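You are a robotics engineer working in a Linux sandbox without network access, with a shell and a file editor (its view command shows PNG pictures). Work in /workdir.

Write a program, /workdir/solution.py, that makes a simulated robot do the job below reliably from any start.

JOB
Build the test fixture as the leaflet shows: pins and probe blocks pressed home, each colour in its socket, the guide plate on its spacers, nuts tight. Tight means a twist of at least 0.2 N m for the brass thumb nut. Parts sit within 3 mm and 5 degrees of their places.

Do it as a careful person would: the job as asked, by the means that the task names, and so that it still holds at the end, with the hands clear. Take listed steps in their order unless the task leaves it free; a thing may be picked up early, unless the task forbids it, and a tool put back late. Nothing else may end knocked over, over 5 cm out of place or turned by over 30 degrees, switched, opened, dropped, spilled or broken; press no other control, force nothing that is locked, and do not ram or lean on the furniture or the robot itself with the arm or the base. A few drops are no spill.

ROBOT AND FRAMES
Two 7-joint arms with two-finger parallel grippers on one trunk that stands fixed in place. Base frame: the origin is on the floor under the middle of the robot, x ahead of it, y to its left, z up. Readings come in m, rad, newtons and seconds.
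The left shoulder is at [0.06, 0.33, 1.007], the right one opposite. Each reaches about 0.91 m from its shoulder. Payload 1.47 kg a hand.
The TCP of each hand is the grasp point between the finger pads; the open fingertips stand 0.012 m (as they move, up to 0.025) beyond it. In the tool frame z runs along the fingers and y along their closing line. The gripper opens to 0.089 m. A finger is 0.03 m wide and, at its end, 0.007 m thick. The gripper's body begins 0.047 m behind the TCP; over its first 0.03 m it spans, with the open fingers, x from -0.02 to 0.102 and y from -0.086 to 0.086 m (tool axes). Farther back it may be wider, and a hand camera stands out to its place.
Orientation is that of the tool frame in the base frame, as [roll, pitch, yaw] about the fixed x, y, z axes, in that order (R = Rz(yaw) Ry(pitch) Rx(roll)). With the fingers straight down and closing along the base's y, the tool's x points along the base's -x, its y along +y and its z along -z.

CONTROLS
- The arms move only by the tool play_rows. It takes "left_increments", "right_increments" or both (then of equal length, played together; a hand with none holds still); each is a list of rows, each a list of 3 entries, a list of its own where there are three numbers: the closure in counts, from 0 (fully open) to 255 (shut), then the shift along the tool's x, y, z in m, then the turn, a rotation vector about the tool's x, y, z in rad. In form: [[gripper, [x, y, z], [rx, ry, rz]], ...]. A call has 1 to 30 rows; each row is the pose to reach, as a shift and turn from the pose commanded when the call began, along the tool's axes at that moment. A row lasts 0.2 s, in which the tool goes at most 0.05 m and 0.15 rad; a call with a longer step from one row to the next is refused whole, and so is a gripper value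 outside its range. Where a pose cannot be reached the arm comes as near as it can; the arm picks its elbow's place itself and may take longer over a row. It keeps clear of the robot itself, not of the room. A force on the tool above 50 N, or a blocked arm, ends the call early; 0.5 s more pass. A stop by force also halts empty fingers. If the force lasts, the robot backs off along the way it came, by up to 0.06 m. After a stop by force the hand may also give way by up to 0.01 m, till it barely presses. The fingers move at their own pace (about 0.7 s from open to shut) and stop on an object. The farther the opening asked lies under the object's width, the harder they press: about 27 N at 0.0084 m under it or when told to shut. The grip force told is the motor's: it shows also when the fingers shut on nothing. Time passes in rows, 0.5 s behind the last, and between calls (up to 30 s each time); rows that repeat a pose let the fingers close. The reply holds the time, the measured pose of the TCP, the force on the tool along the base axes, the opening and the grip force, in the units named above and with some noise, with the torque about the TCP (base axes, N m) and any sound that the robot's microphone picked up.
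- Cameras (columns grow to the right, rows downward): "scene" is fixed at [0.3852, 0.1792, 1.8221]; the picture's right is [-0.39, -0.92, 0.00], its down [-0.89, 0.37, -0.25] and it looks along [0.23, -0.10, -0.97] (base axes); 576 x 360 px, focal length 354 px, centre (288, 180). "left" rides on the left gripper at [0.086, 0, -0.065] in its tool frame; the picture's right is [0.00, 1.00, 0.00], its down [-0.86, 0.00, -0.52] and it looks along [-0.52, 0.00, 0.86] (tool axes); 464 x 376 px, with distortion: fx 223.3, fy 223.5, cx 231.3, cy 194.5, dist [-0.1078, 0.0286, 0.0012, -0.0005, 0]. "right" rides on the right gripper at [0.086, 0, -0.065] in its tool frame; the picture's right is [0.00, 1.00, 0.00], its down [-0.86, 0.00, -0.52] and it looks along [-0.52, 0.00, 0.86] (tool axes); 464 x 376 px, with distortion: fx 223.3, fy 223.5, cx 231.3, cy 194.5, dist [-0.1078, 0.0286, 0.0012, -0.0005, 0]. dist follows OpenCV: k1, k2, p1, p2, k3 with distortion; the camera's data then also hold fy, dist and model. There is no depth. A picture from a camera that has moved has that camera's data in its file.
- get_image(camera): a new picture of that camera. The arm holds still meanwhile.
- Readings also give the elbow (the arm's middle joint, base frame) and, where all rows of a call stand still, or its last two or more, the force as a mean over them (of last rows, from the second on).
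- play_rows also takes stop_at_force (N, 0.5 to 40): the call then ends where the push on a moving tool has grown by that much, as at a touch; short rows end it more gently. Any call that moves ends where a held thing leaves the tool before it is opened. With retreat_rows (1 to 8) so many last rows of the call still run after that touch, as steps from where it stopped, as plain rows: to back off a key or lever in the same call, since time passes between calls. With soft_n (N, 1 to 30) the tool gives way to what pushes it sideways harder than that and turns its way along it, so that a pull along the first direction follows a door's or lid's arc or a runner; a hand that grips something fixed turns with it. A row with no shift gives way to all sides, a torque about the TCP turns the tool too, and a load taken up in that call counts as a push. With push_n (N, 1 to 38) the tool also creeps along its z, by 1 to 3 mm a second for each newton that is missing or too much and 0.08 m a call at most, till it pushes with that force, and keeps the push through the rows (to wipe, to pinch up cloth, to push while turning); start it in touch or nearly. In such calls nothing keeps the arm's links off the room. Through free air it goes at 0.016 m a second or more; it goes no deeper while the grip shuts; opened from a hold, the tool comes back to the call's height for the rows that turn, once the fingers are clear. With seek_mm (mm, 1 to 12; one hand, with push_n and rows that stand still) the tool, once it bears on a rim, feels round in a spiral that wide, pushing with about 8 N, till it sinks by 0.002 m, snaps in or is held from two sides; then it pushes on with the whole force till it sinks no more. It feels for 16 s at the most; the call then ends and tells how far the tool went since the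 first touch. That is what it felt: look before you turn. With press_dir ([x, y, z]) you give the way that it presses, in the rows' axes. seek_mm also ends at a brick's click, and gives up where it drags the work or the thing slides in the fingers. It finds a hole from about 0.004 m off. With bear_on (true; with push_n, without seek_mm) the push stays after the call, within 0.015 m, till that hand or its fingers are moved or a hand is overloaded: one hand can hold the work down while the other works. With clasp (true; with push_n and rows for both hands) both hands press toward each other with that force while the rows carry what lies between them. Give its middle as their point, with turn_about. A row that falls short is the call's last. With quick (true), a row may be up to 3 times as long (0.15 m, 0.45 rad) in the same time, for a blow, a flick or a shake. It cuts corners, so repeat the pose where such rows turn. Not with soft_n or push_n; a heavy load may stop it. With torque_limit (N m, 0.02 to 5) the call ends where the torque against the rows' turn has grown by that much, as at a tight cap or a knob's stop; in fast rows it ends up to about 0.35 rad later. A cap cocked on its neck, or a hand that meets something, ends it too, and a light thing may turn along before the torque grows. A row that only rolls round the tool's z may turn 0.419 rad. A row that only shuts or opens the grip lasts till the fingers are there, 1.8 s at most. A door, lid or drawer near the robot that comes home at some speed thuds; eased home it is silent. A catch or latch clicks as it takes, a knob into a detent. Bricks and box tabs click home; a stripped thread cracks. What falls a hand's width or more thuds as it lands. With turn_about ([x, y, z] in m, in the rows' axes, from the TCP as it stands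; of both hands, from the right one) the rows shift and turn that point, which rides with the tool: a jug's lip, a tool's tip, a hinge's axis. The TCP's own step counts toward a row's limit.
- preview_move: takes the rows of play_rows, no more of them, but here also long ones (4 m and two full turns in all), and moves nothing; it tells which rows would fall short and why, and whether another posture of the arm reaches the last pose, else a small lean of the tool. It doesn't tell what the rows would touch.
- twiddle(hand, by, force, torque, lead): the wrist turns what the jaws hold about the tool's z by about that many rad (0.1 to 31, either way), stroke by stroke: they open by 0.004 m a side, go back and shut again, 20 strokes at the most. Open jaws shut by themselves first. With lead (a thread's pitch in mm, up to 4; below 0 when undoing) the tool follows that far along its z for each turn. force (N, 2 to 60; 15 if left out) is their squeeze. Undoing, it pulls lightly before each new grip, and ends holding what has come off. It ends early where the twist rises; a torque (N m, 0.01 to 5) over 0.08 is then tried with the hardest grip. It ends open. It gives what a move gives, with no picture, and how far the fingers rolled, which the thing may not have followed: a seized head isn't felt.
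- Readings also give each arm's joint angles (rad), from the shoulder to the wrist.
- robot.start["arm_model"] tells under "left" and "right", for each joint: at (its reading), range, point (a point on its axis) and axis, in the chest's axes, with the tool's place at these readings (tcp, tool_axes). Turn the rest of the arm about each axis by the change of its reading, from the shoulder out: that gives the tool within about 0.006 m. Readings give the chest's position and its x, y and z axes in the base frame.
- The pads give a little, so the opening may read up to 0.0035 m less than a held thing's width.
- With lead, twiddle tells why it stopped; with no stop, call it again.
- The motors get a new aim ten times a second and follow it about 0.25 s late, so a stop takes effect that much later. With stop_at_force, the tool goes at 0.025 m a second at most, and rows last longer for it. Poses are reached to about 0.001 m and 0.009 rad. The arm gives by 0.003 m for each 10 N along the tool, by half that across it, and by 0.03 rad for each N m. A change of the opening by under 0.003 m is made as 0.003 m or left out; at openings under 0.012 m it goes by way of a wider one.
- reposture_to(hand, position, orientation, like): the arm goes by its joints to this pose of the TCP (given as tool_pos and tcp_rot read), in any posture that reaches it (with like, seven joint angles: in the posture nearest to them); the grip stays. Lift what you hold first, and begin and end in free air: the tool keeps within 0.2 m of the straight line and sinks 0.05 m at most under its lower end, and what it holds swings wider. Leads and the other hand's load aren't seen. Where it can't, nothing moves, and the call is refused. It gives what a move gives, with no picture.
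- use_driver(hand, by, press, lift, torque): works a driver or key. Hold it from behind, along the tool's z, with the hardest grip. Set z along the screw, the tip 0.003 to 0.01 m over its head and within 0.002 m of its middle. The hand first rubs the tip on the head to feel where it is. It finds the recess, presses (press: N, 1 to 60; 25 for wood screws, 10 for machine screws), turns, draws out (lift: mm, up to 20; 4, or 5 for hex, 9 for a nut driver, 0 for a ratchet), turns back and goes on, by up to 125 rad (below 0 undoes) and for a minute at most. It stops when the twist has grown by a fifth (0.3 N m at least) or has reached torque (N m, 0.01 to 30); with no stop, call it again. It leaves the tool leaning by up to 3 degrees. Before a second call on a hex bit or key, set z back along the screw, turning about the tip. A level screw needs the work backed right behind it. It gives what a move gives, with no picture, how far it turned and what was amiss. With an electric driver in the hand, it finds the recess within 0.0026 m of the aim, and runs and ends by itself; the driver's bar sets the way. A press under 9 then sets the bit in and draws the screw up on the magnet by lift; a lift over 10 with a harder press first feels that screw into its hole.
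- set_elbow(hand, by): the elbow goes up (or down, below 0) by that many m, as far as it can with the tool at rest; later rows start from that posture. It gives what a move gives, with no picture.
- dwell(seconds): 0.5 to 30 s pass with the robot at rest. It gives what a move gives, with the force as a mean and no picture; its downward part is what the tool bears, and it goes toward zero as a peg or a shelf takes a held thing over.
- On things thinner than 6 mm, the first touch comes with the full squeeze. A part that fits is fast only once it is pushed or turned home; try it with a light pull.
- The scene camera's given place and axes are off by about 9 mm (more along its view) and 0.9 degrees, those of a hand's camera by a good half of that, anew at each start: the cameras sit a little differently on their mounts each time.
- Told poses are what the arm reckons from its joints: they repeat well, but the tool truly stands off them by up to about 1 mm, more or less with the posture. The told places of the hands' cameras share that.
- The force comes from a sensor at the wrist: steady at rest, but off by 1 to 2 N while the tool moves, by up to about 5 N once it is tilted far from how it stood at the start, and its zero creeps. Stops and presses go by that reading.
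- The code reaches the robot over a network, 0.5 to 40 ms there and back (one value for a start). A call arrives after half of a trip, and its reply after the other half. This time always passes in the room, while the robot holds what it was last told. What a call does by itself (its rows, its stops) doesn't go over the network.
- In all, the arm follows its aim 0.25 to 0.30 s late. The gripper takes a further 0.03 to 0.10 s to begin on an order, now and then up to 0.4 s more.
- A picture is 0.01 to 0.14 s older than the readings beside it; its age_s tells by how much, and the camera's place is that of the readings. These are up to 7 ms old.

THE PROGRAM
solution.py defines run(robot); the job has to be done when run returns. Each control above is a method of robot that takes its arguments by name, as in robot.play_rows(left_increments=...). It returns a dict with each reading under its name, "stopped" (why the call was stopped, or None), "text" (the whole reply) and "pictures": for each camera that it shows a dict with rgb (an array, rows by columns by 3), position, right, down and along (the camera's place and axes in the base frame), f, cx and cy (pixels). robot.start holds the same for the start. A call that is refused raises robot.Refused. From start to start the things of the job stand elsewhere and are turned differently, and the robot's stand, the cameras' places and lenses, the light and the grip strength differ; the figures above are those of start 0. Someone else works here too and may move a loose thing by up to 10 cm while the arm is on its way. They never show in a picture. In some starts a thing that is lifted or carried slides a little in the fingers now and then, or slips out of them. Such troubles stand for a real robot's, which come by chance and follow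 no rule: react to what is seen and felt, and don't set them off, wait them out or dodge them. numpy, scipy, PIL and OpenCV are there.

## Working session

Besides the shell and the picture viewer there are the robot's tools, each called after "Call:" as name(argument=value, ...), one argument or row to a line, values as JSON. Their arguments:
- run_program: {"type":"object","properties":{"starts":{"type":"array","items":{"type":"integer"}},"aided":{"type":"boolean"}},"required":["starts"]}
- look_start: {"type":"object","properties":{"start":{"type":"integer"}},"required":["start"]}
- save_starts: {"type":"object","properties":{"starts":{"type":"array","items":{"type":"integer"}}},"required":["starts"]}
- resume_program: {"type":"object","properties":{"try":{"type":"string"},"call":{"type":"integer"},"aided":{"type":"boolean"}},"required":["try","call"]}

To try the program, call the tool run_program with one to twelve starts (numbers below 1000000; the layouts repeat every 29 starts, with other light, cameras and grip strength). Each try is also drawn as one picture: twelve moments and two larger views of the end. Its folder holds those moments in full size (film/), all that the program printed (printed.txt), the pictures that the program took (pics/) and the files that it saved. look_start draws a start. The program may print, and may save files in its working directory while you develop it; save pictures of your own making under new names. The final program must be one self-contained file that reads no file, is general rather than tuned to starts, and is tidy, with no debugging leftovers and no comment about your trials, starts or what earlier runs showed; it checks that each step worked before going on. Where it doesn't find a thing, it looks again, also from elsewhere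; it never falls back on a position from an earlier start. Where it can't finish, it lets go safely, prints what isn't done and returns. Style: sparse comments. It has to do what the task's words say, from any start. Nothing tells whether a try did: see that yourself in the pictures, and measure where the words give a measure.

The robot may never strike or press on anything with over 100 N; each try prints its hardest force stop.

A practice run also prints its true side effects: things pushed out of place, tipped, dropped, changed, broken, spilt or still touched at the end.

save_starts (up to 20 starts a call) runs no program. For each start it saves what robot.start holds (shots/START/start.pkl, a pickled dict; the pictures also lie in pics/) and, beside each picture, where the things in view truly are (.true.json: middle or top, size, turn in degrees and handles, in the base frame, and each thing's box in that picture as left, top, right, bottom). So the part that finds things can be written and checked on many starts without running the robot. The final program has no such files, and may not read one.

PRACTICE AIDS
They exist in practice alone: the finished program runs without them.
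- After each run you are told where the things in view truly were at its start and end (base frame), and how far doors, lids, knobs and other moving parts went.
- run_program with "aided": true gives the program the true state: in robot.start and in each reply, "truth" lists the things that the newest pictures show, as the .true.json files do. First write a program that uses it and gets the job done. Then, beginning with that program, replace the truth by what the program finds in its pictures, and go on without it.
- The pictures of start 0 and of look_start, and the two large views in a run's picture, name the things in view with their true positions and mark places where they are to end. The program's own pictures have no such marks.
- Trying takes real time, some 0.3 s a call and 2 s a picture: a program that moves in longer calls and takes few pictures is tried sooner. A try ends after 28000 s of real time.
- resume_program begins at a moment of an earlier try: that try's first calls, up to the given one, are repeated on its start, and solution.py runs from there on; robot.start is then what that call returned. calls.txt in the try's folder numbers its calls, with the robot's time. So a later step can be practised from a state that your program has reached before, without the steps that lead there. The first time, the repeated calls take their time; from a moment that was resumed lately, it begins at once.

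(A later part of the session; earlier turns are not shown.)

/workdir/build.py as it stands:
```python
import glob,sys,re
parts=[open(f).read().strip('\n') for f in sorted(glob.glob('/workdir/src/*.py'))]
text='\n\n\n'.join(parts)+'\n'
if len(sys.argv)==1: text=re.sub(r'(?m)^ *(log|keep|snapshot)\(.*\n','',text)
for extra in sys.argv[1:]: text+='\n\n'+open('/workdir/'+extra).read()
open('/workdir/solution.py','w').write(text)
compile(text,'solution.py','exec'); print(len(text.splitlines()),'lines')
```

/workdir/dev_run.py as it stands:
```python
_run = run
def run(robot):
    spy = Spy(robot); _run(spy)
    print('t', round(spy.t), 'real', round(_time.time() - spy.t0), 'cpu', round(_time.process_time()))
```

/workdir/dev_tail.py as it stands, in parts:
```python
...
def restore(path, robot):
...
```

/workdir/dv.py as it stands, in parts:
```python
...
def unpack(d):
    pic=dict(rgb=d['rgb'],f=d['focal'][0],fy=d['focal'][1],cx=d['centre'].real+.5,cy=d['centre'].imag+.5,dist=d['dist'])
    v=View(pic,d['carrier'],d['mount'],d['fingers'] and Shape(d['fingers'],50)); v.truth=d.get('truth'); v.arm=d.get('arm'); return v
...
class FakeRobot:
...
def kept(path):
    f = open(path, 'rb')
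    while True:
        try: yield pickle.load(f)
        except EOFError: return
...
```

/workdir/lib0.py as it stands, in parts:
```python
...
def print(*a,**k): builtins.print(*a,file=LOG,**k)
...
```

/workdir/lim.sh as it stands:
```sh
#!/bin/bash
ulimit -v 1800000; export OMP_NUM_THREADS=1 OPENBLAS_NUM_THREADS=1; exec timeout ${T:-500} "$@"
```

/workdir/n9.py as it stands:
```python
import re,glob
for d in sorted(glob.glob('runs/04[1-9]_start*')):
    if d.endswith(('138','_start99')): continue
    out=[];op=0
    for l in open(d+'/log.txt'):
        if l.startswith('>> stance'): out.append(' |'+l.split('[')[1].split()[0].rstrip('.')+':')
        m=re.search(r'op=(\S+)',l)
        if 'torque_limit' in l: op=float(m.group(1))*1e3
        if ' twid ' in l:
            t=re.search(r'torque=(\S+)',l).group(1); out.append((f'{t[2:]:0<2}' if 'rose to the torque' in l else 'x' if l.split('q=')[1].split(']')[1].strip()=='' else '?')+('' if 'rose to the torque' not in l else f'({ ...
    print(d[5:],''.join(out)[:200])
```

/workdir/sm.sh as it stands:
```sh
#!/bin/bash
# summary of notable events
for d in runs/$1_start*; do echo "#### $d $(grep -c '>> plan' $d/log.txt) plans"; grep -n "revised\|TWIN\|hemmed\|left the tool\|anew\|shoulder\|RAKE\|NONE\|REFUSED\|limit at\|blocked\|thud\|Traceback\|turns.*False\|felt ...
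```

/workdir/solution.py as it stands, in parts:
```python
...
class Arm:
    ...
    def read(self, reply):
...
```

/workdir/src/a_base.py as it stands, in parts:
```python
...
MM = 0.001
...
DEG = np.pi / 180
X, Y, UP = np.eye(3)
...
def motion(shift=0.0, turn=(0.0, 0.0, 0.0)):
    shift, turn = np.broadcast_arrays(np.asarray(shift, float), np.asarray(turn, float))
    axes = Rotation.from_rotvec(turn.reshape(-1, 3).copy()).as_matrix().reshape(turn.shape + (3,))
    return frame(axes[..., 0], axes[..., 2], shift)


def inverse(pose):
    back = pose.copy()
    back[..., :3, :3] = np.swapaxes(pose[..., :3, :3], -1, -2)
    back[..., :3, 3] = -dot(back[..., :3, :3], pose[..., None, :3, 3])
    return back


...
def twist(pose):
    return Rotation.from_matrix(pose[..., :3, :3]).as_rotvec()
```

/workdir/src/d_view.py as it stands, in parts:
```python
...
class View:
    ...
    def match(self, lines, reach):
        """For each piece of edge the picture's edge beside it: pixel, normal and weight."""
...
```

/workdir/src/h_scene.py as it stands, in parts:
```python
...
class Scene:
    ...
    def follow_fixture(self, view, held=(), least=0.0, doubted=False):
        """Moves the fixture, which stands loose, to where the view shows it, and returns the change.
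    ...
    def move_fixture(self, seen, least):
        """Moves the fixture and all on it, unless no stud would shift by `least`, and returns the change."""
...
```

```bash
cd /workdir && cat > n11.py <<'EOF'
import re,glob,numpy as np
rows=[]
for d in sorted(glob.glob('runs/04[23]_start*')):
    if d.endswith('138'): continue
    cov=False
    for l in open(d+'/log.txt'):
        if l.startswith('>> plan nut'): cov=cov or seenplate
        if l.startswith('== 0'): seenplate=False
        if l.startswith('>> plan plate'): seenplate=True
        if l.startswith('>> plan') and 'seenplate' not in globals(): seenplate=False
        m=re.match(r'   fixture \[(.*?)\] \[(.*?)\] (\S+) (\d+)',l)
        if m:
            s=np.array(m[1].split(),float); t=np.array(m[2].split(),float)
            rows.append((np.hypot(*s[:2])+abs(t[2])*1.885,s[2],float(m[3]),int(m[4]),cov))
    seenplate=False
R=np.array(rows); g=R[(R[:,3]>800)]
print(len(R),len(g),np.percentile(g[:,0],[50,90,99,100]),np.abs(g[:,1]).max())
print('low share',g[g[:,2]<.36])
c=g[g[:,4]>0]; print(len(c),(c[:,2]<.4).sum(),(c[:,2]<.3).sum())
EOF
sed -i 's/^rows=\[\]/rows=[]; seenplate=False/' n11.py; python3 n11.py
```

```text
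1071 614 [0.5754     1.24987231 1.86413479 3.25305   ] 1.4
low share [[ 3.95850000e-01 -0.00000000e+00 -1.60000000e-01  1.75300000e+03
   0.00000000e+00]
 [ 5.65500000e-02  0.00000000e+00  0.00000000e+00  3.08590000e+04
   0.00000000e+00]
 [ 7.06921356e-01 -0.00000000e+00  3.40000000e-01  1.46500000e+03
   1.00000000e+00]
 [ 1.06667039e+00 -1.00000000e-01  3.10000000e-01  1.02900000e+03
   1.00000000e+00]
 [ 1.13100000e-01 -0.00000000e+00  5.00000000e-02  3.74700000e+03
   0.00000000e+00]
 [ 2.88500000e-01  0.00000000e+00 -1.00000000e-02  4.42600000e+03
   0.00000000e+00]
 [ 3.77000000e-02 -0.00000000e+00 -2.00000000e-02  9.19000000e+02
   0.00000000e+00]
 [ 1.75400000e-01  0.00000000e+00 -5.00000000e-02  2.77400000e+03
   0.00000000e+00]]
95 3 0
```

```bash
cd /workdir && cat > n12.py <<'EOF'
from dv import *
def log(*a): print(*a)
import dv; dv.log=log
for d,shift in (('043_start139',0),('043_start139',4),('043_start139',12)):
    sc=restore(f'runs/{d}/snap_16.pkl',FakeRobot())
    print(d,shift,[p.name for p in sc.fitted][-2:])
    true=sc.fixture.copy()
    ks=[k for k in kept(f'runs/{d}/kept.pkl') if k['name']=='nut' and k['tag']=='confirm' and k['pose'][2,3]>true[2,3]+.04]
    far=[unpack(k['view']) for k in kept(f'runs/{d}/kept.pkl') if k['name']=='plate' and k['tag']=='confirm'][-1]
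    sc.look_at=lambda *a,**k:(None,far)
    for k in ks[:4]:
        sc.move_fixture(motion([shift*MM,0,0])@true@motion(0,UP*shift*.3*DEG),0)
        ch=sc.follow_fixture(unpack(k['view']))
        print('=> err',((sc.fixture-true)[:3,3]*1e3).round(1),(twist(sc.fixture@inverse(true))/DEG).round(1))
EOF
./lim.sh python3 n12.py 2>&1 | grep -v "^   moved"
```

```text
043_start139 0 ['spacer', 'plate']
   fixture [ 0.  -0.1  0.2] [ 0.    0.   -0.01] 0.64 790
   by plate [-0.1  0.4  0. ] [-0.   0.  -0.3] 0.83 1474
=> err [0. 0. 0.] [0. 0. 0.]
   fixture [-0.1  1.   0. ] [-0.    0.   -0.11] 0.42 41
   by plate [-0.4  0.2 -0. ] [-0.   -0.   -0.12] 0.38 154
=> err [0. 0. 0.] [0. 0. 0.]
   fixture [-0.5 -0.5  0.1] [-0.   -0.    0.62] 0.41 330
   by plate [-0.6  0.3 -0.5] [-0.    0.   -0.32] 0.76 1764
=> err [0. 0. 0.] [0. 0. 0.]
   fixture [-0.2  0.9  0. ] [-0.    0.   -0.18] 0.17 113
   by plate [-0.9  0.3 -0.6] [-0.   -0.   -0.26] 0.77 1309
=> err [0. 0. 0.] [0. 0. 0.]
043_start139 4 ['spacer', 'plate']
   fixture [-1.1  0.5  0.1] [-0.    0.    1.15] 0.53 633
   by plate [-3.8  0.4  0. ] [-0.    0.   -1.44] 0.8 1167
   MOVED 6.4
=> err [0.2 0.4 0. ] [ 0.   0.  -0.2]
   fixture [-1.1 -0.3  0. ] [ 0.   -0.    1.43] 0.07 85
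   by plate [-2.4  0.9  0. ] [ 0.   -0.    0.15] 0.44 149
=> err [4. 0. 0.] [0.  0.  1.2]
   fixture [-0.3  0.5  0. ] [-0.    0.    1.36] 0.24 344
   by plate [-4.4  0.2 -0.3] [-0.    0.   -1.33] 0.75 1705
   MOVED 6.7
=> err [-0.4  0.2  0. ] [ 0.   0.  -0.1]
   fixture [-0.7  1.4  0. ] [-0.   -0.    1.62] 0.21 103
   by plate [-4.6  0.3 -0.5] [-0.    0.   -1.26] 0.78 1268
   MOVED 6.8
=> err [-0.6  0.3  0. ] [ 0.   0.  -0.1]
043_start139 12 ['spacer', 'plate']
   fixture [0.2 0.  0. ] [ 0.  -0.   4.1] 0.33 815
   by plate [-0.1 -0.3 -0.2] [-0.    0.   -0.15] 0.24 1620
   fixture anew [-12.4   0.3  31.8] [-0.05  0.05 -0.33] 0.82 1894
   MOVED 19.2
=> err [-0.4  0.3  0. ] [ 0.   0.  -0.3]
   fixture [ 0.9 -1.6 -0. ] [0.   0.   3.61] 0.1 40
   by plate [-0.5 -0.  -0. ] [-0.   -0.    0.07] 0.04 150
=> err [12.  0.  0.] [0.  0.  3.6]
   fixture [-0.2  1.1 -0. ] [ 0.   -0.    2.79] 0.26 329
   by plate [-0.1 -0.2 -0. ] [-0.    0.   -0.51] 0.08 1773
   fixture anew [-12.4   0.3  31.8] [-0.05  0.05 -0.33] 0.82 1894
   MOVED 19.2
=> err [-0.4  0.3  0. ] [ 0.   0.  -0.3]
   fixture [ 0.5 -1.3  0. ] [0.   0.   3.51] -0.07 112
   by plate [-0.4 -0.9 -0. ] [-0.   -0.   -0.13] 0.03 1347
   fixture anew [-12.4   0.3  31.8] [-0.05  0.05 -0.33] 0.82 1894
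   MOVED 19.2
=> err [-0.4  0.3  0. ] [ 0.   0.  -0.3]
```

```bash
cd /workdir && python3 build.py dev_tail.py dev_run.py && cp -r src src_bak_044
```

```text
2118 lines
```

Call:
run_program(
  starts=[167,150,153,156,160,163],
)

```text
start 167: the program ran to its end; ended at 2170 s after 1111 calls; force stops 0; side effects: none; picture: runs/044_start167/film.png
truly, at the start (base frame, m): green guide plate middle [0.65, 0.136, 0.784], turned -90.0 degrees; white spacer middle [0.432, -0.086, 0.774], turned -107.0 degrees; white spacer middle [0.473, 0.102, 0.774], turned -113.0 degrees; white spacer middle [0.451, -0.128, 0.774], turned 79.0 degrees; white spacer middle [0.425, 0.097, 0.774], turned -139.0 degrees; blue probe block middle [0.441, -0.188, 0.767], turned -68.0 degrees; red probe block middle [0.711, -0.192, 0.767], turned -28.0 degrees; blue probe block middle [0.462, -0.261, 0.767], turned -123.0 degrees; yellow probe block middle [0.707, -0.357, 0.767], turned 112.0 degrees; blue probe block middle [0.726, -0.423, 0.767], turned 21.0 degrees; red probe block middle [0.748, -0.376, 0.762], turned 11.0 degrees; red probe block middle [0.529, -0.275, 0.767], turned 67.0 degrees; yellow probe block middle [0.66, -0.363, 0.767], turned 90.0 degrees; yellow probe block middle [0.526, -0.411, 0.767], turned 149.0 degrees; tooling pin middle [0.43, -0.322, 0.765], turned -14.0 degrees; tooling pin middle [0.537, -0.374, 0.765], turned -28.0 degrees
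truly, at the end (base frame, m): green guide plate middle [0.595, -0.121, 0.85], turned -90.0 degrees; white spacer middle [0.539, -0.027, 0.82], turned -107.0 degrees; white spacer middle [0.538, -0.212, 0.82], turned -115.0 degrees; white spacer middle [0.653, -0.028, 0.82], turned -139.0 degrees; blue probe block middle [0.635, -0.078, 0.824], turned -1.0 degrees; red probe block middle [0.555, -0.078, 0.825], turned -91.0 degrees; blue probe block middle [0.635, -0.162, 0.825], turned -91.0 degrees; yellow probe block middle [0.555, -0.12, 0.825], turned -89.0 degrees; blue probe block middle [0.595, -0.12, 0.824], turned -90.0 degrees; red probe block middle [0.595, -0.162, 0.824], turned -90.0 degrees; yellow probe block middle [0.595, -0.078, 0.825], turned -90.0 degrees; yellow probe block middle [0.555, -0.162, 0.825], turned -89.0 degrees; tooling pin middle [0.615, -0.05, 0.828], turned 84.0 degrees; tooling pin middle [0.575, -0.19, 0.828], turned -66.0 degrees; brass thumb nut middle [0.652, -0.212, 0.85], turned 131.0 degrees; brass thumb nut middle [0.538, -0.212, 0.85], turned -90.0 degrees
The fixture is built.
t 2170 real 4211 cpu 485

start 150: the program ran to its end; ended at 1971 s after 1127 calls; force stops 0; side effects: none; picture: runs/044_start150/film.png
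truly, at the start (base frame, m): green guide plate middle [0.6, 0.086, 0.784], turned -90.0 degrees; white spacer middle [0.459, 0.211, 0.766], turned 150.0 degrees; white spacer middle [0.461, 0.064, 0.774], turned 178.0 degrees; white spacer middle [0.374, 0.079, 0.774], turned -61.0 degrees; white spacer middle [0.353, 0.212, 0.766], turned 145.0 degrees; blue probe block middle [0.689, -0.381, 0.767], turned 0.0 degrees; red probe block middle [0.426, -0.211, 0.767], turned 122.0 degrees; blue probe block middle [0.585, -0.455, 0.767], turned -4.0 degrees; yellow probe block middle [0.659, -0.117, 0.767], turned 122.0 degrees; blue probe block middle [0.405, -0.357, 0.767], turned -1.0 degrees; red probe block middle [0.524, -0.528, 0.767], turned -152.0 degrees; red probe block middle [0.664, -0.333, 0.767], turned 105.0 degrees; yellow probe block middle [0.651, -0.223, 0.767], turned -28.0 degrees; yellow probe block middle [0.404, -0.462, 0.767], turned 103.0 degrees; tooling pin middle [0.447, -0.306, 0.765], turned 134.0 degrees; tooling pin middle [0.486, -0.351, 0.765], turned 119.0 degrees
truly, at the end (base frame, m): green guide plate middle [0.546, -0.17, 0.85], turned -90.0 degrees; white spacer middle [0.489, -0.262, 0.82], turned 150.0 degrees; blue probe block middle [0.545, -0.17, 0.824], turned 90.0 degrees; red probe block middle [0.585, -0.17, 0.825], turned -90.0 degrees; blue probe block middle [0.585, -0.212, 0.825], turned -92.0 degrees; red probe block middle [0.545, -0.212, 0.825], turned -91.0 degrees; yellow probe block middle [0.505, -0.17, 0.824], turned -91.0 degrees; brass thumb nut middle [0.602, -0.262, 0.85], turned 129.0 degrees; brass thumb nut middle [0.602, -0.078, 0.85], turned -22.0 degrees; brass thumb nut middle [0.488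, -0.078, 0.85], turned -158.0 degrees; brass thumb nut middle [0.488, -0.262, 0.85], turned -124.0 degrees
The fixture is built.
t 1971 real 3737 cpu 454

start 153: the program ran to its end; ended at 1792 s after 962 calls; force stops 0; side effects: none; picture: runs/044_start153/film.png
truly, at the start (base frame, m): green guide plate middle [0.6, 0.136, 0.784], turned -90.0 degrees; white spacer middle [0.428, 0.146, 0.774], turned -54.0 degrees; white spacer middle [0.372, 0.265, 0.766], turned -35.0 degrees; white spacer middle [0.462, 0.268, 0.766], turned -173.0 degrees; white spacer middle [0.402, -0.07, 0.774], turned 77.0 degrees; blue probe block middle [0.665, -0.462, 0.767], turned -144.0 degrees; red probe block middle [0.597, -0.279, 0.767], turned -68.0 degrees; blue probe block middle [0.406, -0.45, 0.767], turned 68.0 degrees; yellow probe block middle [0.396, -0.392, 0.767], turned 38.0 degrees; blue probe block middle [0.453, -0.289, 0.767], turned 162.0 degrees; red probe block middle [0.482, -0.455, 0.767], turned -91.0 degrees; red probe block middle [0.354, -0.408, 0.761], turned -173.0 degrees; yellow probe block middle [0.495, -0.273, 0.767], turned -72.0 degrees; yellow probe block middle [0.419, -0.152, 0.767], turned 176.0 degrees; tooling pin middle [0.478, -0.336, 0.765], turned 130.0 degrees; tooling pin middle [0.473, -0.494, 0.765], turned 17.0 degrees
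truly, at the end (base frame, m): green guide plate middle [0.545, -0.119, 0.85], turned -90.0 degrees; white spacer middle [0.489, -0.028, 0.82], turned -54.0 degrees; white spacer middle [0.602, -0.027, 0.82], turned -33.0 degrees; white spacer middle [0.488, -0.212, 0.82], turned -160.0 degrees; blue probe block middle [0.585, -0.162, 0.824], turned -91.0 degrees; red probe block middle [0.545, -0.162, 0.825], turned -91.0 degrees; blue probe block middle [0.545, -0.12, 0.825], turned -89.0 degrees; yellow probe block middle [0.505, -0.119, 0.825], turned -89.0 degrees; blue probe block middle [0.585, -0.078, 0.824], turned 0.0 degrees; red probe block middle [0.584, -0.12, 0.825], turned -91.0 degrees; red probe block middle [0.505, -0.078, 0.824], turned 179.0 degrees; yellow probe block middle [0.545, -0.078, 0.825], turned -90.0 degrees; yellow probe block middle [0.504, -0.162, 0.825], turned -90.0 degrees; tooling pin middle [0.565, -0.05, 0.828], turned 96.0 degrees; tooling pin middle [0.525, -0.19, 0.828], turned 95.0 degrees; brass thumb nut middle [0.602, -0.028, 0.85], turned -150.0 degrees
The fixture is built.
t 1792 real 3451 cpu 366

start 156: the program ran to its end; ended at 2101 s after 1108 calls; force stops 0; side effects: none; picture: runs/044_start156/film.png
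truly, at the start (base frame, m): green guide plate middle [0.75, 0.136, 0.784], turned -90.0 degrees; white spacer middle [0.563, -0.035, 0.774], turned -110.0 degrees; white spacer middle [0.537, 0.118, 0.774], turned -134.0 degrees; white spacer middle [0.535, -0.126, 0.774], turned -110.0 degrees; white spacer middle [0.657, 0.097, 0.774], turned -90.0 degrees; blue probe block middle [0.801, -0.009, 0.767], turned 40.0 degrees; red probe block middle [0.599, -0.354, 0.767], turned 178.0 degrees; blue probe block middle [0.628, -0.274, 0.767], turned -94.0 degrees; yellow probe block middle [0.794, -0.255, 0.767], turned 162.0 degrees; blue probe block middle [0.64, -0.483, 0.767], turned 151.0 degrees; red probe block middle [0.82, -0.127, 0.767], turned 136.0 degrees; red probe block middle [0.785, -0.339, 0.767], turned -137.0 degrees; yellow probe block middle [0.724, -0.272, 0.767], turned -175.0 degrees; yellow probe block middle [0.522, -0.316, 0.767], turned -18.0 degrees; tooling pin middle [0.677, -0.269, 0.765], turned 64.0 degrees; tooling pin middle [0.562, -0.46, 0.765], turned 114.0 degrees
truly, at the end (base frame, m): green guide plate middle [0.696, -0.121, 0.85], turned -90.0 degrees; blue probe block middle [0.735, -0.078, 0.825], turned 91.0 degrees; red probe block middle [0.655, -0.078, 0.825], turned -91.0 degrees; blue probe block middle [0.735, -0.162, 0.825], turned -90.0 degrees; yellow probe block middle [0.655, -0.12, 0.825], turned -92.0 degrees; blue probe block middle [0.695, -0.12, 0.825], turned -91.0 degrees; red probe block middle [0.735, -0.12, 0.825], turned -88.0 degrees; red probe block middle [0.695, -0.162, 0.825], turned -92.0 degrees; yellow probe block middle [0.695, -0.078, 0.825], turned -90.0 degrees; yellow probe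 block middle [0.655, -0.162, 0.825], turned -1.0 degrees; brass thumb nut middle [0.638, -0.028, 0.85], turned 102.0 degrees; brass thumb nut middle [0.638, -0.212, 0.85], turned -58.0 degrees; brass thumb nut middle [0.752, -0.212, 0.85], turned -178.0 degrees; brass thumb nut middle [0.752, -0.028, 0.85], turned 85.0 degrees
The fixture is built.
t 2101 real 4217 cpu 343

start 160: the program ran to its end; ended at 2265 s after 1226 calls; force stops 0; side effects: none; picture: runs/044_start160/film.png
truly, at the start (base frame, m): green guide plate middle [0.75, 0.286, 0.784], turned -90.0 degrees; white spacer middle [0.52, 0.267, 0.774], turned 89.0 degrees; white spacer middle [0.55, 0.055, 0.774], turned 156.0 degrees; white spacer middle [0.544, 0.092, 0.774], turned -153.0 degrees; white spacer middle [0.553, -0.022, 0.774], turned 11.0 degrees; blue probe block middle [0.683, -0.127, 0.767], turned 22.0 degrees; red probe block middle [0.647, -0.199, 0.767], turned 41.0 degrees; blue probe block middle [0.704, -0.277, 0.767], turned 84.0 degrees; yellow probe block middle [0.803, 0.124, 0.767], turned 143.0 degrees; blue probe block middle [0.757, -0.358, 0.76], turned -72.0 degrees; red probe block middle [0.825, -0.064, 0.767], turned 48.0 degrees; red probe block middle [0.701, -0.336, 0.767], turned -40.0 degrees; yellow probe block middle [0.562, -0.145, 0.767], turned -167.0 degrees; yellow probe block middle [0.594, -0.325, 0.767], turned -19.0 degrees; tooling pin middle [0.567, -0.257, 0.765], turned 130.0 degrees; tooling pin middle [0.496, 0.009, 0.757], turned 92.0 degrees
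truly, at the end (base frame, m): green guide plate middle [0.696, 0.029, 0.85], turned -90.0 degrees; white spacer middle [0.753, 0.122, 0.82], turned 104.0 degrees; white spacer middle [0.638, 0.122, 0.82], turned -153.0 degrees; blue probe block middle [0.735, 0.072, 0.825], turned 90.0 degrees; yellow probe block middle [0.695, 0.071, 0.825], turned -90.0 degrees; blue probe block middle [0.694, 0.03, 0.825], turned 92.0 degrees; red probe block middle [0.695, -0.012, 0.824], turned -89.0 degrees; yellow probe block middle [0.654, 0.03, 0.825], turned -89.0 degrees; yellow probe block middle [0.655, -0.013, 0.825], turned 0.0 degrees; tooling pin middle [0.675, -0.04, 0.828], turned -100.0 degrees; tooling pin middle [0.715, 0.1, 0.828], turned 116.0 degrees; brass thumb nut middle [0.752, -0.062, 0.85], turned 37.0 degrees; brass thumb nut middle [0.638, -0.062, 0.85], turned -153.0 degrees; brass thumb nut middle [0.638, 0.122, 0.85], turned -157.0 degrees; brass thumb nut middle [0.752, 0.122, 0.85], turned 23.0 degrees
The fixture is built.
t 2265 real 4455 cpu 417

start 163: the program ran to its end; ended at 1748 s after 962 calls; force stops 0; side effects: none; picture: runs/044_start163/film.png
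truly, at the start (base frame, m): green guide plate middle [0.7, 0.236, 0.784], turned -90.0 degrees; white spacer middle [0.449, 0.102, 0.766], turned 172.0 degrees; white spacer middle [0.49, 0.102, 0.774], turned 91.0 degrees; white spacer middle [0.478, 0.012, 0.774], turned 99.0 degrees; white spacer middle [0.476, -0.082, 0.774], turned 134.0 degrees; blue probe block middle [0.474, -0.129, 0.767], turned -125.0 degrees; red probe block middle [0.789, -0.282, 0.767], turned 5.0 degrees; blue probe block middle [0.446, -0.239, 0.759], turned 97.0 degrees; yellow probe block middle [0.694, -0.174, 0.767], turned 14.0 degrees; blue probe block middle [0.517, -0.294, 0.767], turned -88.0 degrees; red probe block middle [0.538, -0.091, 0.767], turned 0.0 degrees; red probe block middle [0.801, -0.135, 0.77], turned -8.0 degrees; yellow probe block middle [0.657, -0.16, 0.767], turned 81.0 degrees; yellow probe block middle [0.593, -0.257, 0.767], turned -80.0 degrees; tooling pin middle [0.474, -0.03, 0.765], turned -21.0 degrees; tooling pin middle [0.448, -0.309, 0.757], turned 124.0 degrees
truly, at the end (base frame, m): green guide plate middle [0.645, -0.021, 0.85], turned -90.0 degrees; white spacer middle [0.702, 0.072, 0.82], turned -144.0 degrees; white spacer middle [0.589, -0.112, 0.82], turned 90.0 degrees; white spacer middle [0.588, 0.073, 0.82], turned 102.0 degrees; blue probe block middle [0.685, 0.022, 0.824], turned -90.0 degrees; red probe block middle [0.605, 0.022, 0.824], turned -91.0 degrees; blue probe block middle [0.645, -0.02, 0.824], turned -91.0 degrees; yellow probe block middle [0.605, -0.02, 0.825], turned -89.0 degrees; blue probe block middle [0.685, -0.062, 0.824], turned -1.0 degrees; red probe block middle [0.685, -0.02, 0.824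], turned -90.0 degrees; red probe block middle [0.645, -0.062, 0.825], turned 90.0 degrees; yellow probe block middle [0.645, 0.022, 0.825], turned -91.0 degrees; yellow probe block middle [0.605, -0.062, 0.824], turned -91.0 degrees; tooling pin middle [0.665, 0.05, 0.828], turned 67.0 degrees; tooling pin middle [0.625, -0.09, 0.828], turned -83.0 degrees; brass thumb nut middle [0.588, 0.072, 0.85], turned 0.0 degrees
The fixture is built.
t 1748 real 3520 cpu 371
```

```bash
cd /workdir && ./sm.sh 044 && grep -n "MOVED\|gave way" runs/044_start*/log.txt | cut -c1-150; for d in runs/044_start*; do grep -h "^   plate" $d/log.txt | tail -1; done; python3 n9.py 044 2>&1 | tail -20
```

```text
#### runs/044_start150 34 plans
215:  #148 t=240 r play 30  op=0.0 F=[-0.3, 0.3, 0.6] stopped in row 12 (right hand): the held thing left the tool; the commanded pose is now the meas
520:   felt 6.9 [0.2 0.4]
1516:   hemmed [ 2.  -3.3  0.8]
6.16 6.04 6.03 6.1 0.08 0.08 0.08 0.08 
#### runs/044_start153 31 plans
191:   felt 6.0 [-0.2 -0.7]
242:   felt 5.9 [ 0.2 -0.1]
1192:   hemmed [-1.  -0.9 -0.6]
1268:   TWIN 0.8
1271:   revised 6.6 [0.4047 0.0257 0.7704]
6.04 6.03 6.04 6.15 0.08 0.16 0.16 0.08 
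#### runs/044_start156 35 plans
324:   felt 6.6 [-0.1  0.4]
1449:   revised 0.6 [ 0.7525 -0.0278  0.8573]
1462:   hemmed [ 0.1 -1.7 -0. ]
6.19 6.17 6.39 5.88 0.08 0.08 0.32 0.32 
#### runs/044_start160 36 plans
114:>> plan yellow block [106.  97. -36.] lRAKE33.1[a104 x-17 d-6t]
282:   felt 8.9 [0.1 0.1]
286:   revised 4.0 [0.7151 0.0978 0.8222]
326:   felt 8.5 [ 0.  -0.3]
405:   felt 6.3 [0.3 0. ]
1449:   revised 0.5 [ 0.6374 -0.0646  0.8572]
1463:   hemmed [ 2.2 -2.4  0. ]
5.9 6.09 6.09 6.3 0.08 0.08 0.24 0.16 
#### runs/044_start163 31 plans
172:   felt 6.2 [-0.3  0.1]
242:   felt 6.7 [-0.1  0.1]
1192:   revised 0.0 [0.5888 0.072  0.8567]
6.11 6.1 6.08 6.13 0.08 0.08 0.08 0.24 
#### runs/044_start167 37 plans
212:   felt 6.3 [-0.1  0. ]
241:>> plan pin [ -55. -248.  -39.] rRAKE15.1[a90 x-28 d-5t]
1146:  #750 t=1192 r play 2  op=0.0165 F=[0.5, -0.7, 0.8] stopped in row 2 (right hand): the held thing left the tool; the commanded pose is now the m
1330:  #876 t=1538 r play 15  op=0.0171 F=[-0.8, 0.3, 0.1] stopped in row 7 (right hand): the held thing left the tool; the commanded pose is now the 
1363:  #899 t=1588 l play 21  op=0.0168 F=[0.0, 0.3, 0.1] stopped in row 7 (left hand): the held thing left the tool; the commanded pose is now the me
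1436:   hemmed [0.9 0.5 0.7]
1531:   hemmed [ 1.4 -4.7 -1.2]
6.15 6.15 6.13 6.16 0.08 0.08 0.5 0.32 
runs/044_start167/log.txt:1455:   MOVED 3.4
   plate [ 1.  -0.2 32.4] [  -0.2   -0.2 -179.9] 0.81 2708
   plate [ 0.3  1.2 32.2] [0.1 0.  0. ] 0.84 2881
   plate [ 1.  -0.6 31.4] [  0.3   0.1 179.8] 0.82 2876
   plate [ 0.9 -1.1 31.3] [ -0.1  -0.1 179.8] 0.82 2866
   plate [-0.2 -0.8 32.2] [  0.3  -0.1 179.8] 0.82 2880
   plate [ 0.7 -1.1 32.2] [ -0.1  -0.1 179.9] 0.8 2707
042_start125  |0:32(26.0) |0:32(26.5) |0:x30(25.6) |0:32(26.5) |0:32(24.8) |0:32(25.2) |0:32(24.8) |0:32(24.8)
042_start133  |0:32(24.8) |0:x30(25.2) |0:32(24.8) |0:32(24.8) |0:32(24.8) |0:32(25.6) |0:32(24.8) |0:32(24.8)
042_start136  |12:32(24.9) |0:32(24.9) |0:32(24.9) |18:32(24.9) |12:32(26.4) |0:32(24.9) |0:32(24.9) |18:32(24.9)
043_start126  |0:32(24.8) |0:32(24.8) |0:32(26.5) |0:32(26.5) |0:32(24.8) |0:x30(26.0) |0:32(25.6) |0:32(24.8)
043_start128  |0:32(24.8) |0:32(26.4) |0:32(24.8) |6:32(24.8) |0:xxxxxxxxxxxxxxxxx25(25.2) |0:32(25.7) |0:xxxxxxx25(26.0) |6:x30(24.8)
043_start130  |0:32(25.1) |0:32(25.1) |0:32(26.4) |0:32(24.8) |0:xxxx25(25.7) |0:32(25.1) |0:32(25.1) |0:xxxxxx25(25.7)
043_start132  |0:32(24.8) |0:32(24.8) |0:32(26.0) |6:xxxx25(26.0) |0:x30(25.5) |0:xxxxxxxx25(25.5) |0:32(26.0) |6:xxx26(26.7)
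043_start135  |0:32(24.8) |0:32(24.8) |0:32(26.4) |0:x30(26.8) |0:xxx26(25.6) |0:32(24.8) |0:32(24.8) |0:32(26.8)
043_start139  |0:32(25.2) |0:32(24.8) |0:32(24.8) |0:32(24.8) |0:xxxxxxxxx25(25.2) |0:32(25.2) |0:xxxxx25(25.2) |0:32(26.9)
043_start140  |0:32(25.7) |0:32(24.8) |0:32(24.8) |6:x30(24.8) |0:32(26.5) |0:32(25.9) |0:32(25.7) |6:32(24.8)
043_start141  |0:32(24.8) |0:x30(26.0) |0:32(26.4) |24:32(26.4) |0:32(26.0) |0:32(25.2) |0:32(25.6) |24:32(24.8)
043_start142  |0:32(26.4) |0:32(25.7) |0:32(24.8) |0:32(24.8) |0:32(24.8) |0:32(25.7) |0:32(25.1) |0:32(24.8)
043_start143  |0:32(24.9) |0:32(26.4) |0:32(24.9) |24:32(24.9) |0:32(24.9) |0:32(24.9) |0:32(24.9) |24:32(24.9)
043_start144  |0:32(26.4) |0:x30(25.2) |0:32(25.2) |0:32(24.8) |0:32(24.8) |0:xx28(26.8) |0:32(24.8) |0:32(25.2)
044_start150  |0:x30(25.2) |0:32(26.0) |0:32(26.0) |0:32(24.8) |0:32(24.8) |0:32(26.9) |0:32(24.8) |0:32(25.7)
044_start153  |0:32(26.0) |0:32(24.9) |0:32(24.9) |0:x30(26.4) |0:32(25.5) |0:x30(26.0) |0:x30(24.9) |0:32(24.9)
044_start156  |0:32(24.9) |0:x30(24.9) |0:xxxx25(26.0) |24:32(24.9) |0:32(25.6) |0:32(26.8) |0:xxx26(25.6) |24:xxx26(24.9)
044_start160  |18:32(25.0) |0:32(25.0) |0:32(25.0) |12:32(25.0) |18:32(25.0) |0:32(25.6) |0:xx28(25.9) |12:x30(26.2)
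044_start163  |0:32(24.8) |0:32(24.8) |0:32(26.1) |0:32(24.8) |0:32(25.1) |0:32(24.8) |0:32(24.8) |0:xx28(25.1)
044_start167  |0:x30(26.4) |0:x30(24.9) |0:x30(26.7) |0:32(24.9) |0:32(26.4) |0:32(26.4) |0:xxx26(26.4) |0:xxx26(26.1)
```

View /workdir/runs/044_start167/film.png

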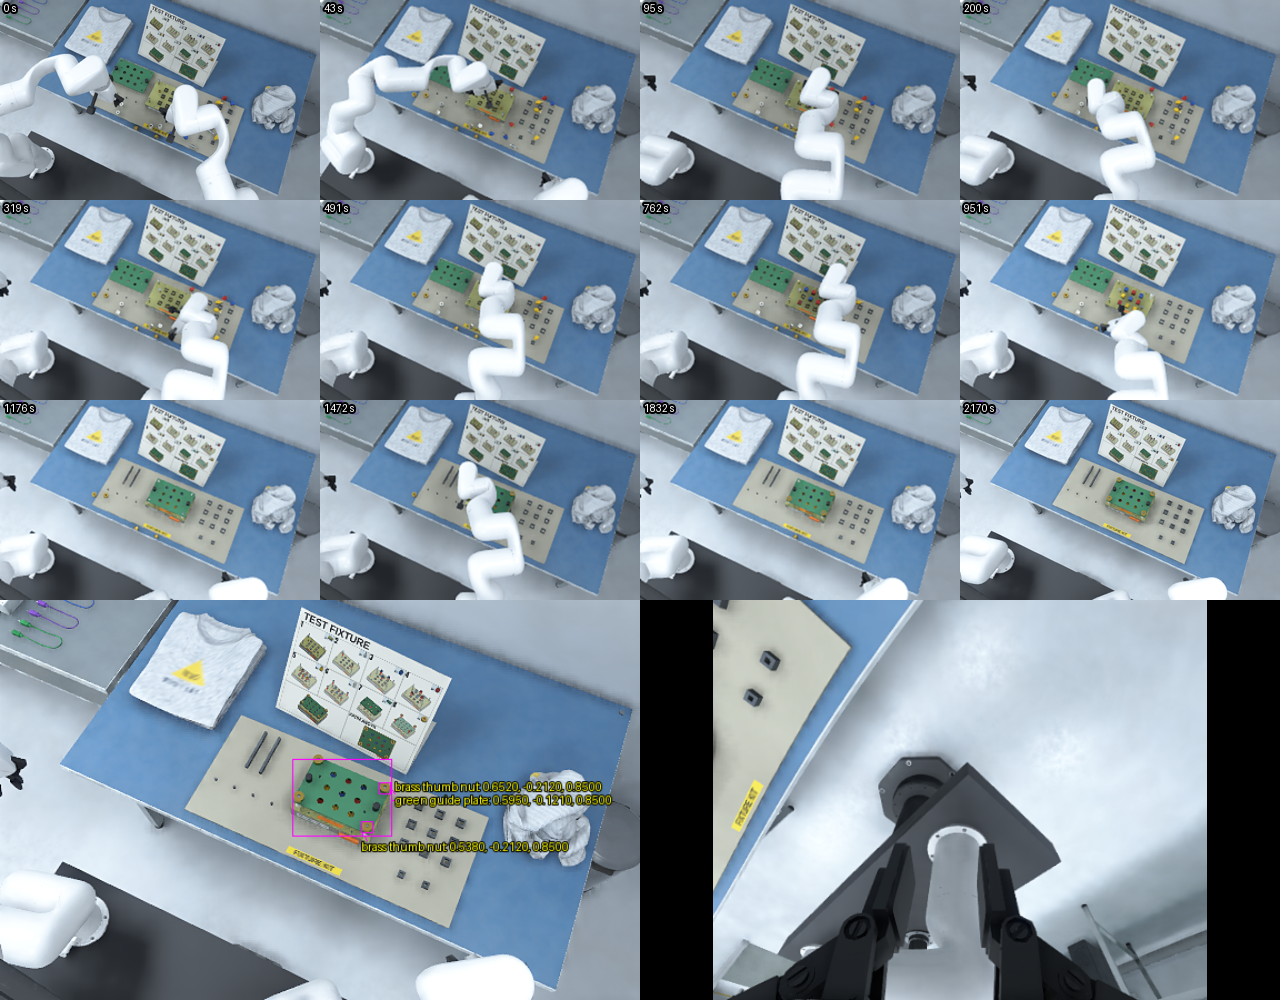

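```bash
cd /workdir && sed -n 1425,1475p runs/044_start167/log.txt | sed 's/ q=\[[^]]*\]//' | cut -c1-190; grep -n "by plate" runs/044_start*/log.txt | awk -F'by plate' '{print $2}' | sort -k1 | python3 -c "
import sys,re,numpy as np
R=[]
for l in sys.stdin:
    m=re.match(r' \[(.*?)\] \[(.*?)\] (\S+) (\d+)',l); s=np.array(m[1].split(),float); t=np.array(m[2].split(),float); R.append((np.hypot(*s[:2])+abs(t[2])*1.885,float(m[3]),int(m[4])))
R=np.array(R); g=R[R[:,2]>400]; print(len(R),len(g),np.percentile(g[:,0],[50,90,100]),np.sort(g[:,1])[:5])"
```

```text
  #940 t=1677 l play 1 p=[0.5172, -0.2172, 0.8856] op=0.0255 F=[-0.6, 0.6, -0.9]  
  #941 pic left
   in hand [-0.   0.2  0.2] [ 0.1 -0.5 -0.8] 0.61
   fixture [-3.  -0.5  1.1] [0.   0.   0.32] 0.62 2168
   moved 3.6
  #942 t=1678 l play 1 p=[0.5144, -0.218, 0.8782] op=0.0255 F=[-0.2, 0.8, -0.8]  
  #943 t=1680 l play 2 stop_at_force=4 p=[0.5145, -0.2183, 0.8739] op=0.0255 F=[0.0, 0.8, -0.4] stopped in row 1 (left hand): the force on the tool changed by as much as was asked; the comma
   lowered 7.4 [-0.4 -0.3]
  #944 t=1681 l play 2 p=[0.5153, -0.2201, 0.8739] op=0.0255 F=[-0.3, 0.9, 0.1]  
  #945 t=1682 l play 2 p=[0.5147, -0.2158, 0.8738] op=0.0255 F=[-0.3, 0.4, -0.2]  
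  #946 t=1682 l play 2 p=[0.5144, -0.2181, 0.8738] op=0.0255 F=[-0.2, 0.7, -0.7]  
   hemmed [0.9 0.5 0.7]
  #947 t=1686 l play 3 push_n=5 press_dir=[0.98 0.01 0.17] seek_mm=3 p=[0.5163, -0.2179, 0.8671] op=0.0252 F=[0.1, 0.4, 0.3] stopped in row 3 (left hand): it sank and bears again, or is held
   pressed 0.6 [1.4 0.1] 0
  #948 t=1687 l play 1 p=[0.5163, -0.2178, 0.867] op=0.0345 F=[0.4, 0.8, -0.3]  
  #949 t=1688 l play 3 p=[0.5161, -0.2167, 0.9119] op=0.0345 F=[-0.3, 1.2, -0.5]  
  #950 t=1689 l play 1 p=[0.5162, -0.2168, 0.9118] op=0.0345 F=[-0.4, 1.3, -0.3]  
  #951 pic left
   confirm nut [-0.1  0.1  0.4] [ 0.1 -1.2  0. ] 0.72
>> stance right [0.   3.4  8.64]
  #952 t=1696 l play 30 p=[0.2316, 0.4973, 1.0556] op=0.0345 F=[-0.3, 0.3, 0.1]  
  #953 t=1696 l play 1 p=[0.2311, 0.5004, 1.0561] op=0.0345 F=[-0.4, 0.1, -0.1]  
  #954 t=1698 l set_ by=0.3 p=[0.2311, 0.5005, 1.0559] op=0.0345 F=[-0.2, 0.3, -0.1]  
  #955 t=1699 l play 1 p=[0.231, 0.5005, 1.0561] op=0.0345 F=[-0.4, 0.1, 0.0]  
  #956 t=1700 l play 2 p=[0.23, 0.4998, 1.0572] op=0.0345 F=[-0.4, 0.3, -0.2]  
  #957 t=1706 r play 29 p=[0.5357, -0.2113, 0.923] op=0.0339 F=[-0.1, 0.0, 0.3]  
  #958 t=1707 r play 1 p=[0.5356, -0.2114, 0.9233] op=0.0339 F=[-0.1, -0.1, 0.4]  
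  #959 pic right
   fixture [ 2.5  0.7 -0. ] [-0.    0.    0.03] 0.59 695
   by plate [ 2.7 -0.1  0.1] [-0.   -0.   -0.41] 0.69 1137
   MOVED 3.4
  #960 t=1708 r play 2 p=[0.5376, -0.2117, 0.9028] op=0.0339 F=[-0.4, -0.3, 0.7]  
  #961 t=1710 r play 2 stop_at_force=6 p=[0.5383, -0.2117, 0.8783] op=0.0339 F=[-0.1, -0.5, 0.4]  
  #962 t=1712 r play 5 p=[0.5381, -0.2112, 0.8788] op=0.0255 F=[-0.1, -0.3, 0.5]  
  #963 t=1715 r play 14 torque_limit=0.13 p=[0.5379, -0.2116, 0.8774] op=0.0249 F=[-0.2, -1.1, 0.4]  
  #964 t=1720 r play 18 p=[0.5379, -0.2114, 0.8776] op=0.0264 F=[0.1, 1.1, 0.5]  
  #965 t=1723 r play 14 torque_limit=0.13 p=[0.5379, -0.2116, 0.8764] op=0.0264 F=[-0.5, -1.4, 0.4]  
  #966 t=1728 r play 18 p=[0.5375, -0.2112, 0.8761] op=0.0264 F=[-0.3, 0.3, 0.4]  
  #967 t=1732 r play 14 torque_limit=0.13 p=[0.5378, -0.2119, 0.8753] op=0.0264 F=[0.0, -1.0, 0.3]  
  #968 t=1737 r play 18 p=[0.5376, -0.2114, 0.8756] op=0.0249 F=[-0.3, 0.1, 0.5]  
  #969 t=1740 r play 14 torque_limit=0.13 p=[0.538, -0.2119, 0.8745] op=0.0249 F=[0.8, -2.7, 0.4]  
  #970 t=1745 r play 18 p=[0.538, -0.2114, 0.8746] op=0.0264 F=[-0.4, -0.2, 0.5]  
  #971 t=1748 r play 14 torque_limit=0.13 p=[0.538, -0.2118, 0.8736] op=0.0264 F=[-1.0, -2.0, 0.3]  
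  #972 t=1753 r play 18 p=[0.5381, -0.2115, 0.8739] op=0.0264 F=[0.0, 0.4, 0.5]  
  #973 t=1757 r play 14 torque_limit=0.13 p=[0.538, -0.2115, 0.8727] op=0.0264 F=[-0.1, 0.3, 0.5]  
  #974 t=1762 r play 18 p=[0.5377, -0.2111, 0.8725] op=0.0249 F=[-0.2, -0.6, 0.0]  
  #975 t=1765 r play 14 torque_limit=0.13 p=[0.5379, -0.2117, 0.8714] op=0.0249 F=[-0.4, -1.7, 0.2]  
  #976 t=1770 r play 18 p=[0.5379, -0.2114, 0.872] op=0.0264 F=[-0.3, 0.8, 0.7]  
  #977 t=1771 r play 14 torque_limit=0.13 p=[0.5382, -0.2116, 0.8715] op=0.0264 F=[0.1, 0.3, 1.2] stopped in row 6 (right hand): the torque grew by the amount asked; the commanded pose is no
  #978 t=1785 r twid by=0.9 lead=1.25 torque=0.32 p=[0.5379, -0.2122, 0.8713] op=0.0399 F=[-0.1, -0.5, 0.1]  
  #979 t=1789 r play 13 p=[0.5383, -0.2116, 0.8702] op=0.0267 F=[-0.3, -0.5, -0.1]  
72 51 [1.16392113 1.69280462 3.47470122] [0.65 0.67 0.68 0.69 0.7 ]
```

```bash
cd /workdir && awk '/>> stance/{n++} n==7' runs/044_start167/log.txt | sed 's/ q=\[[^]]*\]//' | cut -c1-300 | head -40
```

```text
>> stance right [0.   3.4  8.64]
  #1071 t=2009 r play 6 p=[0.5382, -0.2112, 0.9151] op=0.0339 F=[-0.1, -0.2, 0.3]  
  #1072 t=2009 r play 1 p=[0.5384, -0.2109, 0.9152] op=0.0339 F=[0.0, -0.2, 0.4]  
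  #1073 pic right
   fixture [-0.4 -0.2 -0.1] [-0.   -0.   -0.24] 0.49 977
   moved 0.5
  #1074 t=2011 r play 2 p=[0.538, -0.2112, 0.8953] op=0.0339 F=[-0.1, -0.1, 0.4]  
  #1075 t=2012 r play 2 stop_at_force=6 p=[0.538, -0.2117, 0.8695] op=0.0339 F=[-0.1, 0.0, 0.6]  
  #1076 t=2014 r play 5 p=[0.5383, -0.2112, 0.87] op=0.0264 F=[0.0, 0.1, 0.4]  
  #1077 t=2015 r play 14 torque_limit=0.13 p=[0.5385, -0.2113, 0.8694] op=0.0264 F=[0.5, 0.2, 0.3] stopped in row 2 (right hand): the torque grew by the amount asked; the commanded pose is now the measured one 
  #1078 t=2029 r twid by=0.9 lead=1.25 torque=0.32 p=[0.5385, -0.2114, 0.8685] op=0.0399 F=[-0.3, -0.1, 0.1]  
  #1079 t=2032 r play 9 p=[0.538, -0.2113, 0.8704] op=0.0264 F=[-0.4, -0.9, 0.4]  
  #1080 t=2033 r play 14 torque_limit=0.13 p=[0.5381, -0.211, 0.8704] op=0.0255 F=[1.3, -0.9, 0.3] stopped in row 3 (right hand): the torque grew by the amount asked; the commanded pose is now the measured one 
  #1081 t=2047 r twid by=0.9 lead=1.25 torque=0.3 p=[0.5381, -0.2108, 0.8701] op=0.0387 F=[-0.4, -0.4, 0.1]  
  #1082 t=2051 r play 10 p=[0.5379, -0.2114, 0.8702] op=0.0264 F=[0.2, -0.1, 0.3]  
  #1083 t=2052 r play 14 torque_limit=0.13 p=[0.5379, -0.2118, 0.8702] op=0.0264 F=[-0.5, -1.8, 1.0] stopped in row 5 (right hand): the torque grew by the amount asked; the commanded pose is now the measured one 
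  #1084 t=2067 r twid by=0.9 lead=1.25 torque=0.28 p=[0.5383, -0.212, 0.8699] op=0.0396 F=[-0.1, -0.3, 0.4]  
  #1085 t=2070 r play 11 p=[0.5377, -0.2112, 0.8701] op=0.0264 F=[0.1, 0.1, 0.3]  
  #1086 t=2071 r play 14 torque_limit=0.13 p=[0.5376, -0.2112, 0.8696] op=0.0264 F=[-0.2, 0.0, 0.3] stopped in row 2 (right hand): the torque grew by the amount asked; the commanded pose is now the measured one 
  #1087 t=2084 r twid by=0.9 lead=1.25 torque=0.26 p=[0.5377, -0.211, 0.8683] op=0.0399 F=[-0.1, -0.4, 0.3] the twist at the wrist rose to the torque asked for 
  #1088 t=2085 r play 1 p=[0.5377, -0.211, 0.8683] op=0.0339 F=[-0.2, -0.5, 0.4]  
  #1089 t=2086 r play 3 p=[0.5377, -0.211, 0.9133] op=0.0339 F=[-0.1, -0.5, 0.3]  
   turns 0.5 True
```

```bash
cd /workdir && python3 build.py && awk 'length>120' solution.py; grep -n "log\b\|keep\|snapshot\|_tb\|describe\|open(\|truth\|print" solution.py; python3 - <<'EOF'
import ast,re,collections
src=open('solution.py').read(); t=ast.parse(src)
names=collections.Counter(re.findall(r'[A-Za-z_]\w*',src))
for n in ast.walk(t):
    if isinstance(n,(ast.FunctionDef,ast.ClassDef)) and names[n.name]<2: print('unused def',n.name)
    if isinstance(n,ast.FunctionDef):
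        st={x.id for x in ast.walk(n) if isinstance(x,ast.Name) and isinstance(x.ctx,ast.Store)}|{a.arg for a in n.args.args}
        ld={x.id for x in ast.walk(n) if isinstance(x,ast.Name) and isinstance(x.ctx,ast.Load)}
        u=st-ld-{'_','self'}
        if u: print('unused in',n.name,u)
for n in t.body:
    if isinstance(n,ast.Assign):
        for x in ast.walk(n):
            if isinstance(x,ast.Name) and isinstance(x.ctx,ast.Store) and names[x.id]<2: print('unused const',x.id)
import builtins
defined={n.name for n in ast.walk(t) if isinstance(n,(ast.FunctionDef,ast.ClassDef))}|{x.id for x in ast.walk(t) if isinstance(x,ast.Name) and isinstance(x.ctx,ast.Store)}|{a.arg for a in ast.walk(t) if isinstance(a,ast.arg)}|{(a.asname or a.name) for a in ast.walk(t) if isinstance(a,ast.alias)}|set(dir(builtins))|{'trouble'}
print({x.id for x in ast.walk(t) if isinstance(x,ast.Name)}-defined)
EOF
grep -n "#" solution.py | cut -c1-170; mkdir -p /tmp/imp && cp solution.py /tmp/imp && cd /tmp/imp && python3 -c "import solution" && ls
```

```text
2025 lines
21:    return v / np.maximum(np.linalg.norm(v, axis=-1, keepdims=True), 1e-12)
165:                cube[:, :2] = unit(cube[:, :2]) * np.abs(cube[:, :2]).max(1, keepdims=True)
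700:        cost = self.strain(poses) + 6 * np.log(far) + 20 * (angle(rays, unit(sight)) - aside) ** 2
763:    red, green, blue = np.moveaxis(colours / (colours.max(-1, keepdims=True) + 10), -1, 0)
1067:    """What is known of the bench, and the looks that keep it up to date."""
1509:        """Pairs the holds, at their costs for each arm, with the poses of all berths and keeps the best pair."""
1570:        lowest = tips[..., 2:] < tips[..., 2:].min(1, keepdims=True) + MM
2021:        print('The fixture is built.')
2024:        print(f'Stopped: {trouble}. Not done: {left}.')
unused in levelled {'form'}
set()
18:# ---- Vectors and poses (4 x 4 matrices), singly or in arrays
91:# ---- Shapes
170:# ---- The hand, in its tool frame
210:# ---- The kit, in mm from the middle of the fixture's deck
238:# ---- Pictures
426:# ---- Moving an arm
661:            needed = maximum_filter1d(needed, 15, mode='nearest')  # the arm cuts the corners between rows
716:# ---- Recognising the loose parts
909:# ---- Finding the large things
1057:# ---- Keeping track of the bench
1071:        self.fixture = self.tray = motion([0.6, 0, DECK_HEIGHT])  # where to look first
1330:# ---- Planning a move
1332:# A form in its seat: height over the deck (mm), how far it sinks in (mm), the push (N), the tool's most lean (degrees).
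1335:# A push fit's shoulder: the opening that sets the fingertips on it, and its height over the deck when home (mm).
1456:        over = 11 * MM * (self.form is NUT and now[2, 2] < -0.5)  # fingers that turn a nut over stand out below it
1593:        off_tray = self.part.place[2] < self.terrain.board + 3 * MM  # a pin that escapes there may roll off the table
1614:# ---- Handling the parts
1743:    if plan.form is NUT:  # its height in the hand is less certain than the way it has to sink
1903:                torque = max(torque - 0.02, LEAST_TORQUE)  # a weak grip slips before the firm torque
1917:# ---- The job
solution.py
```

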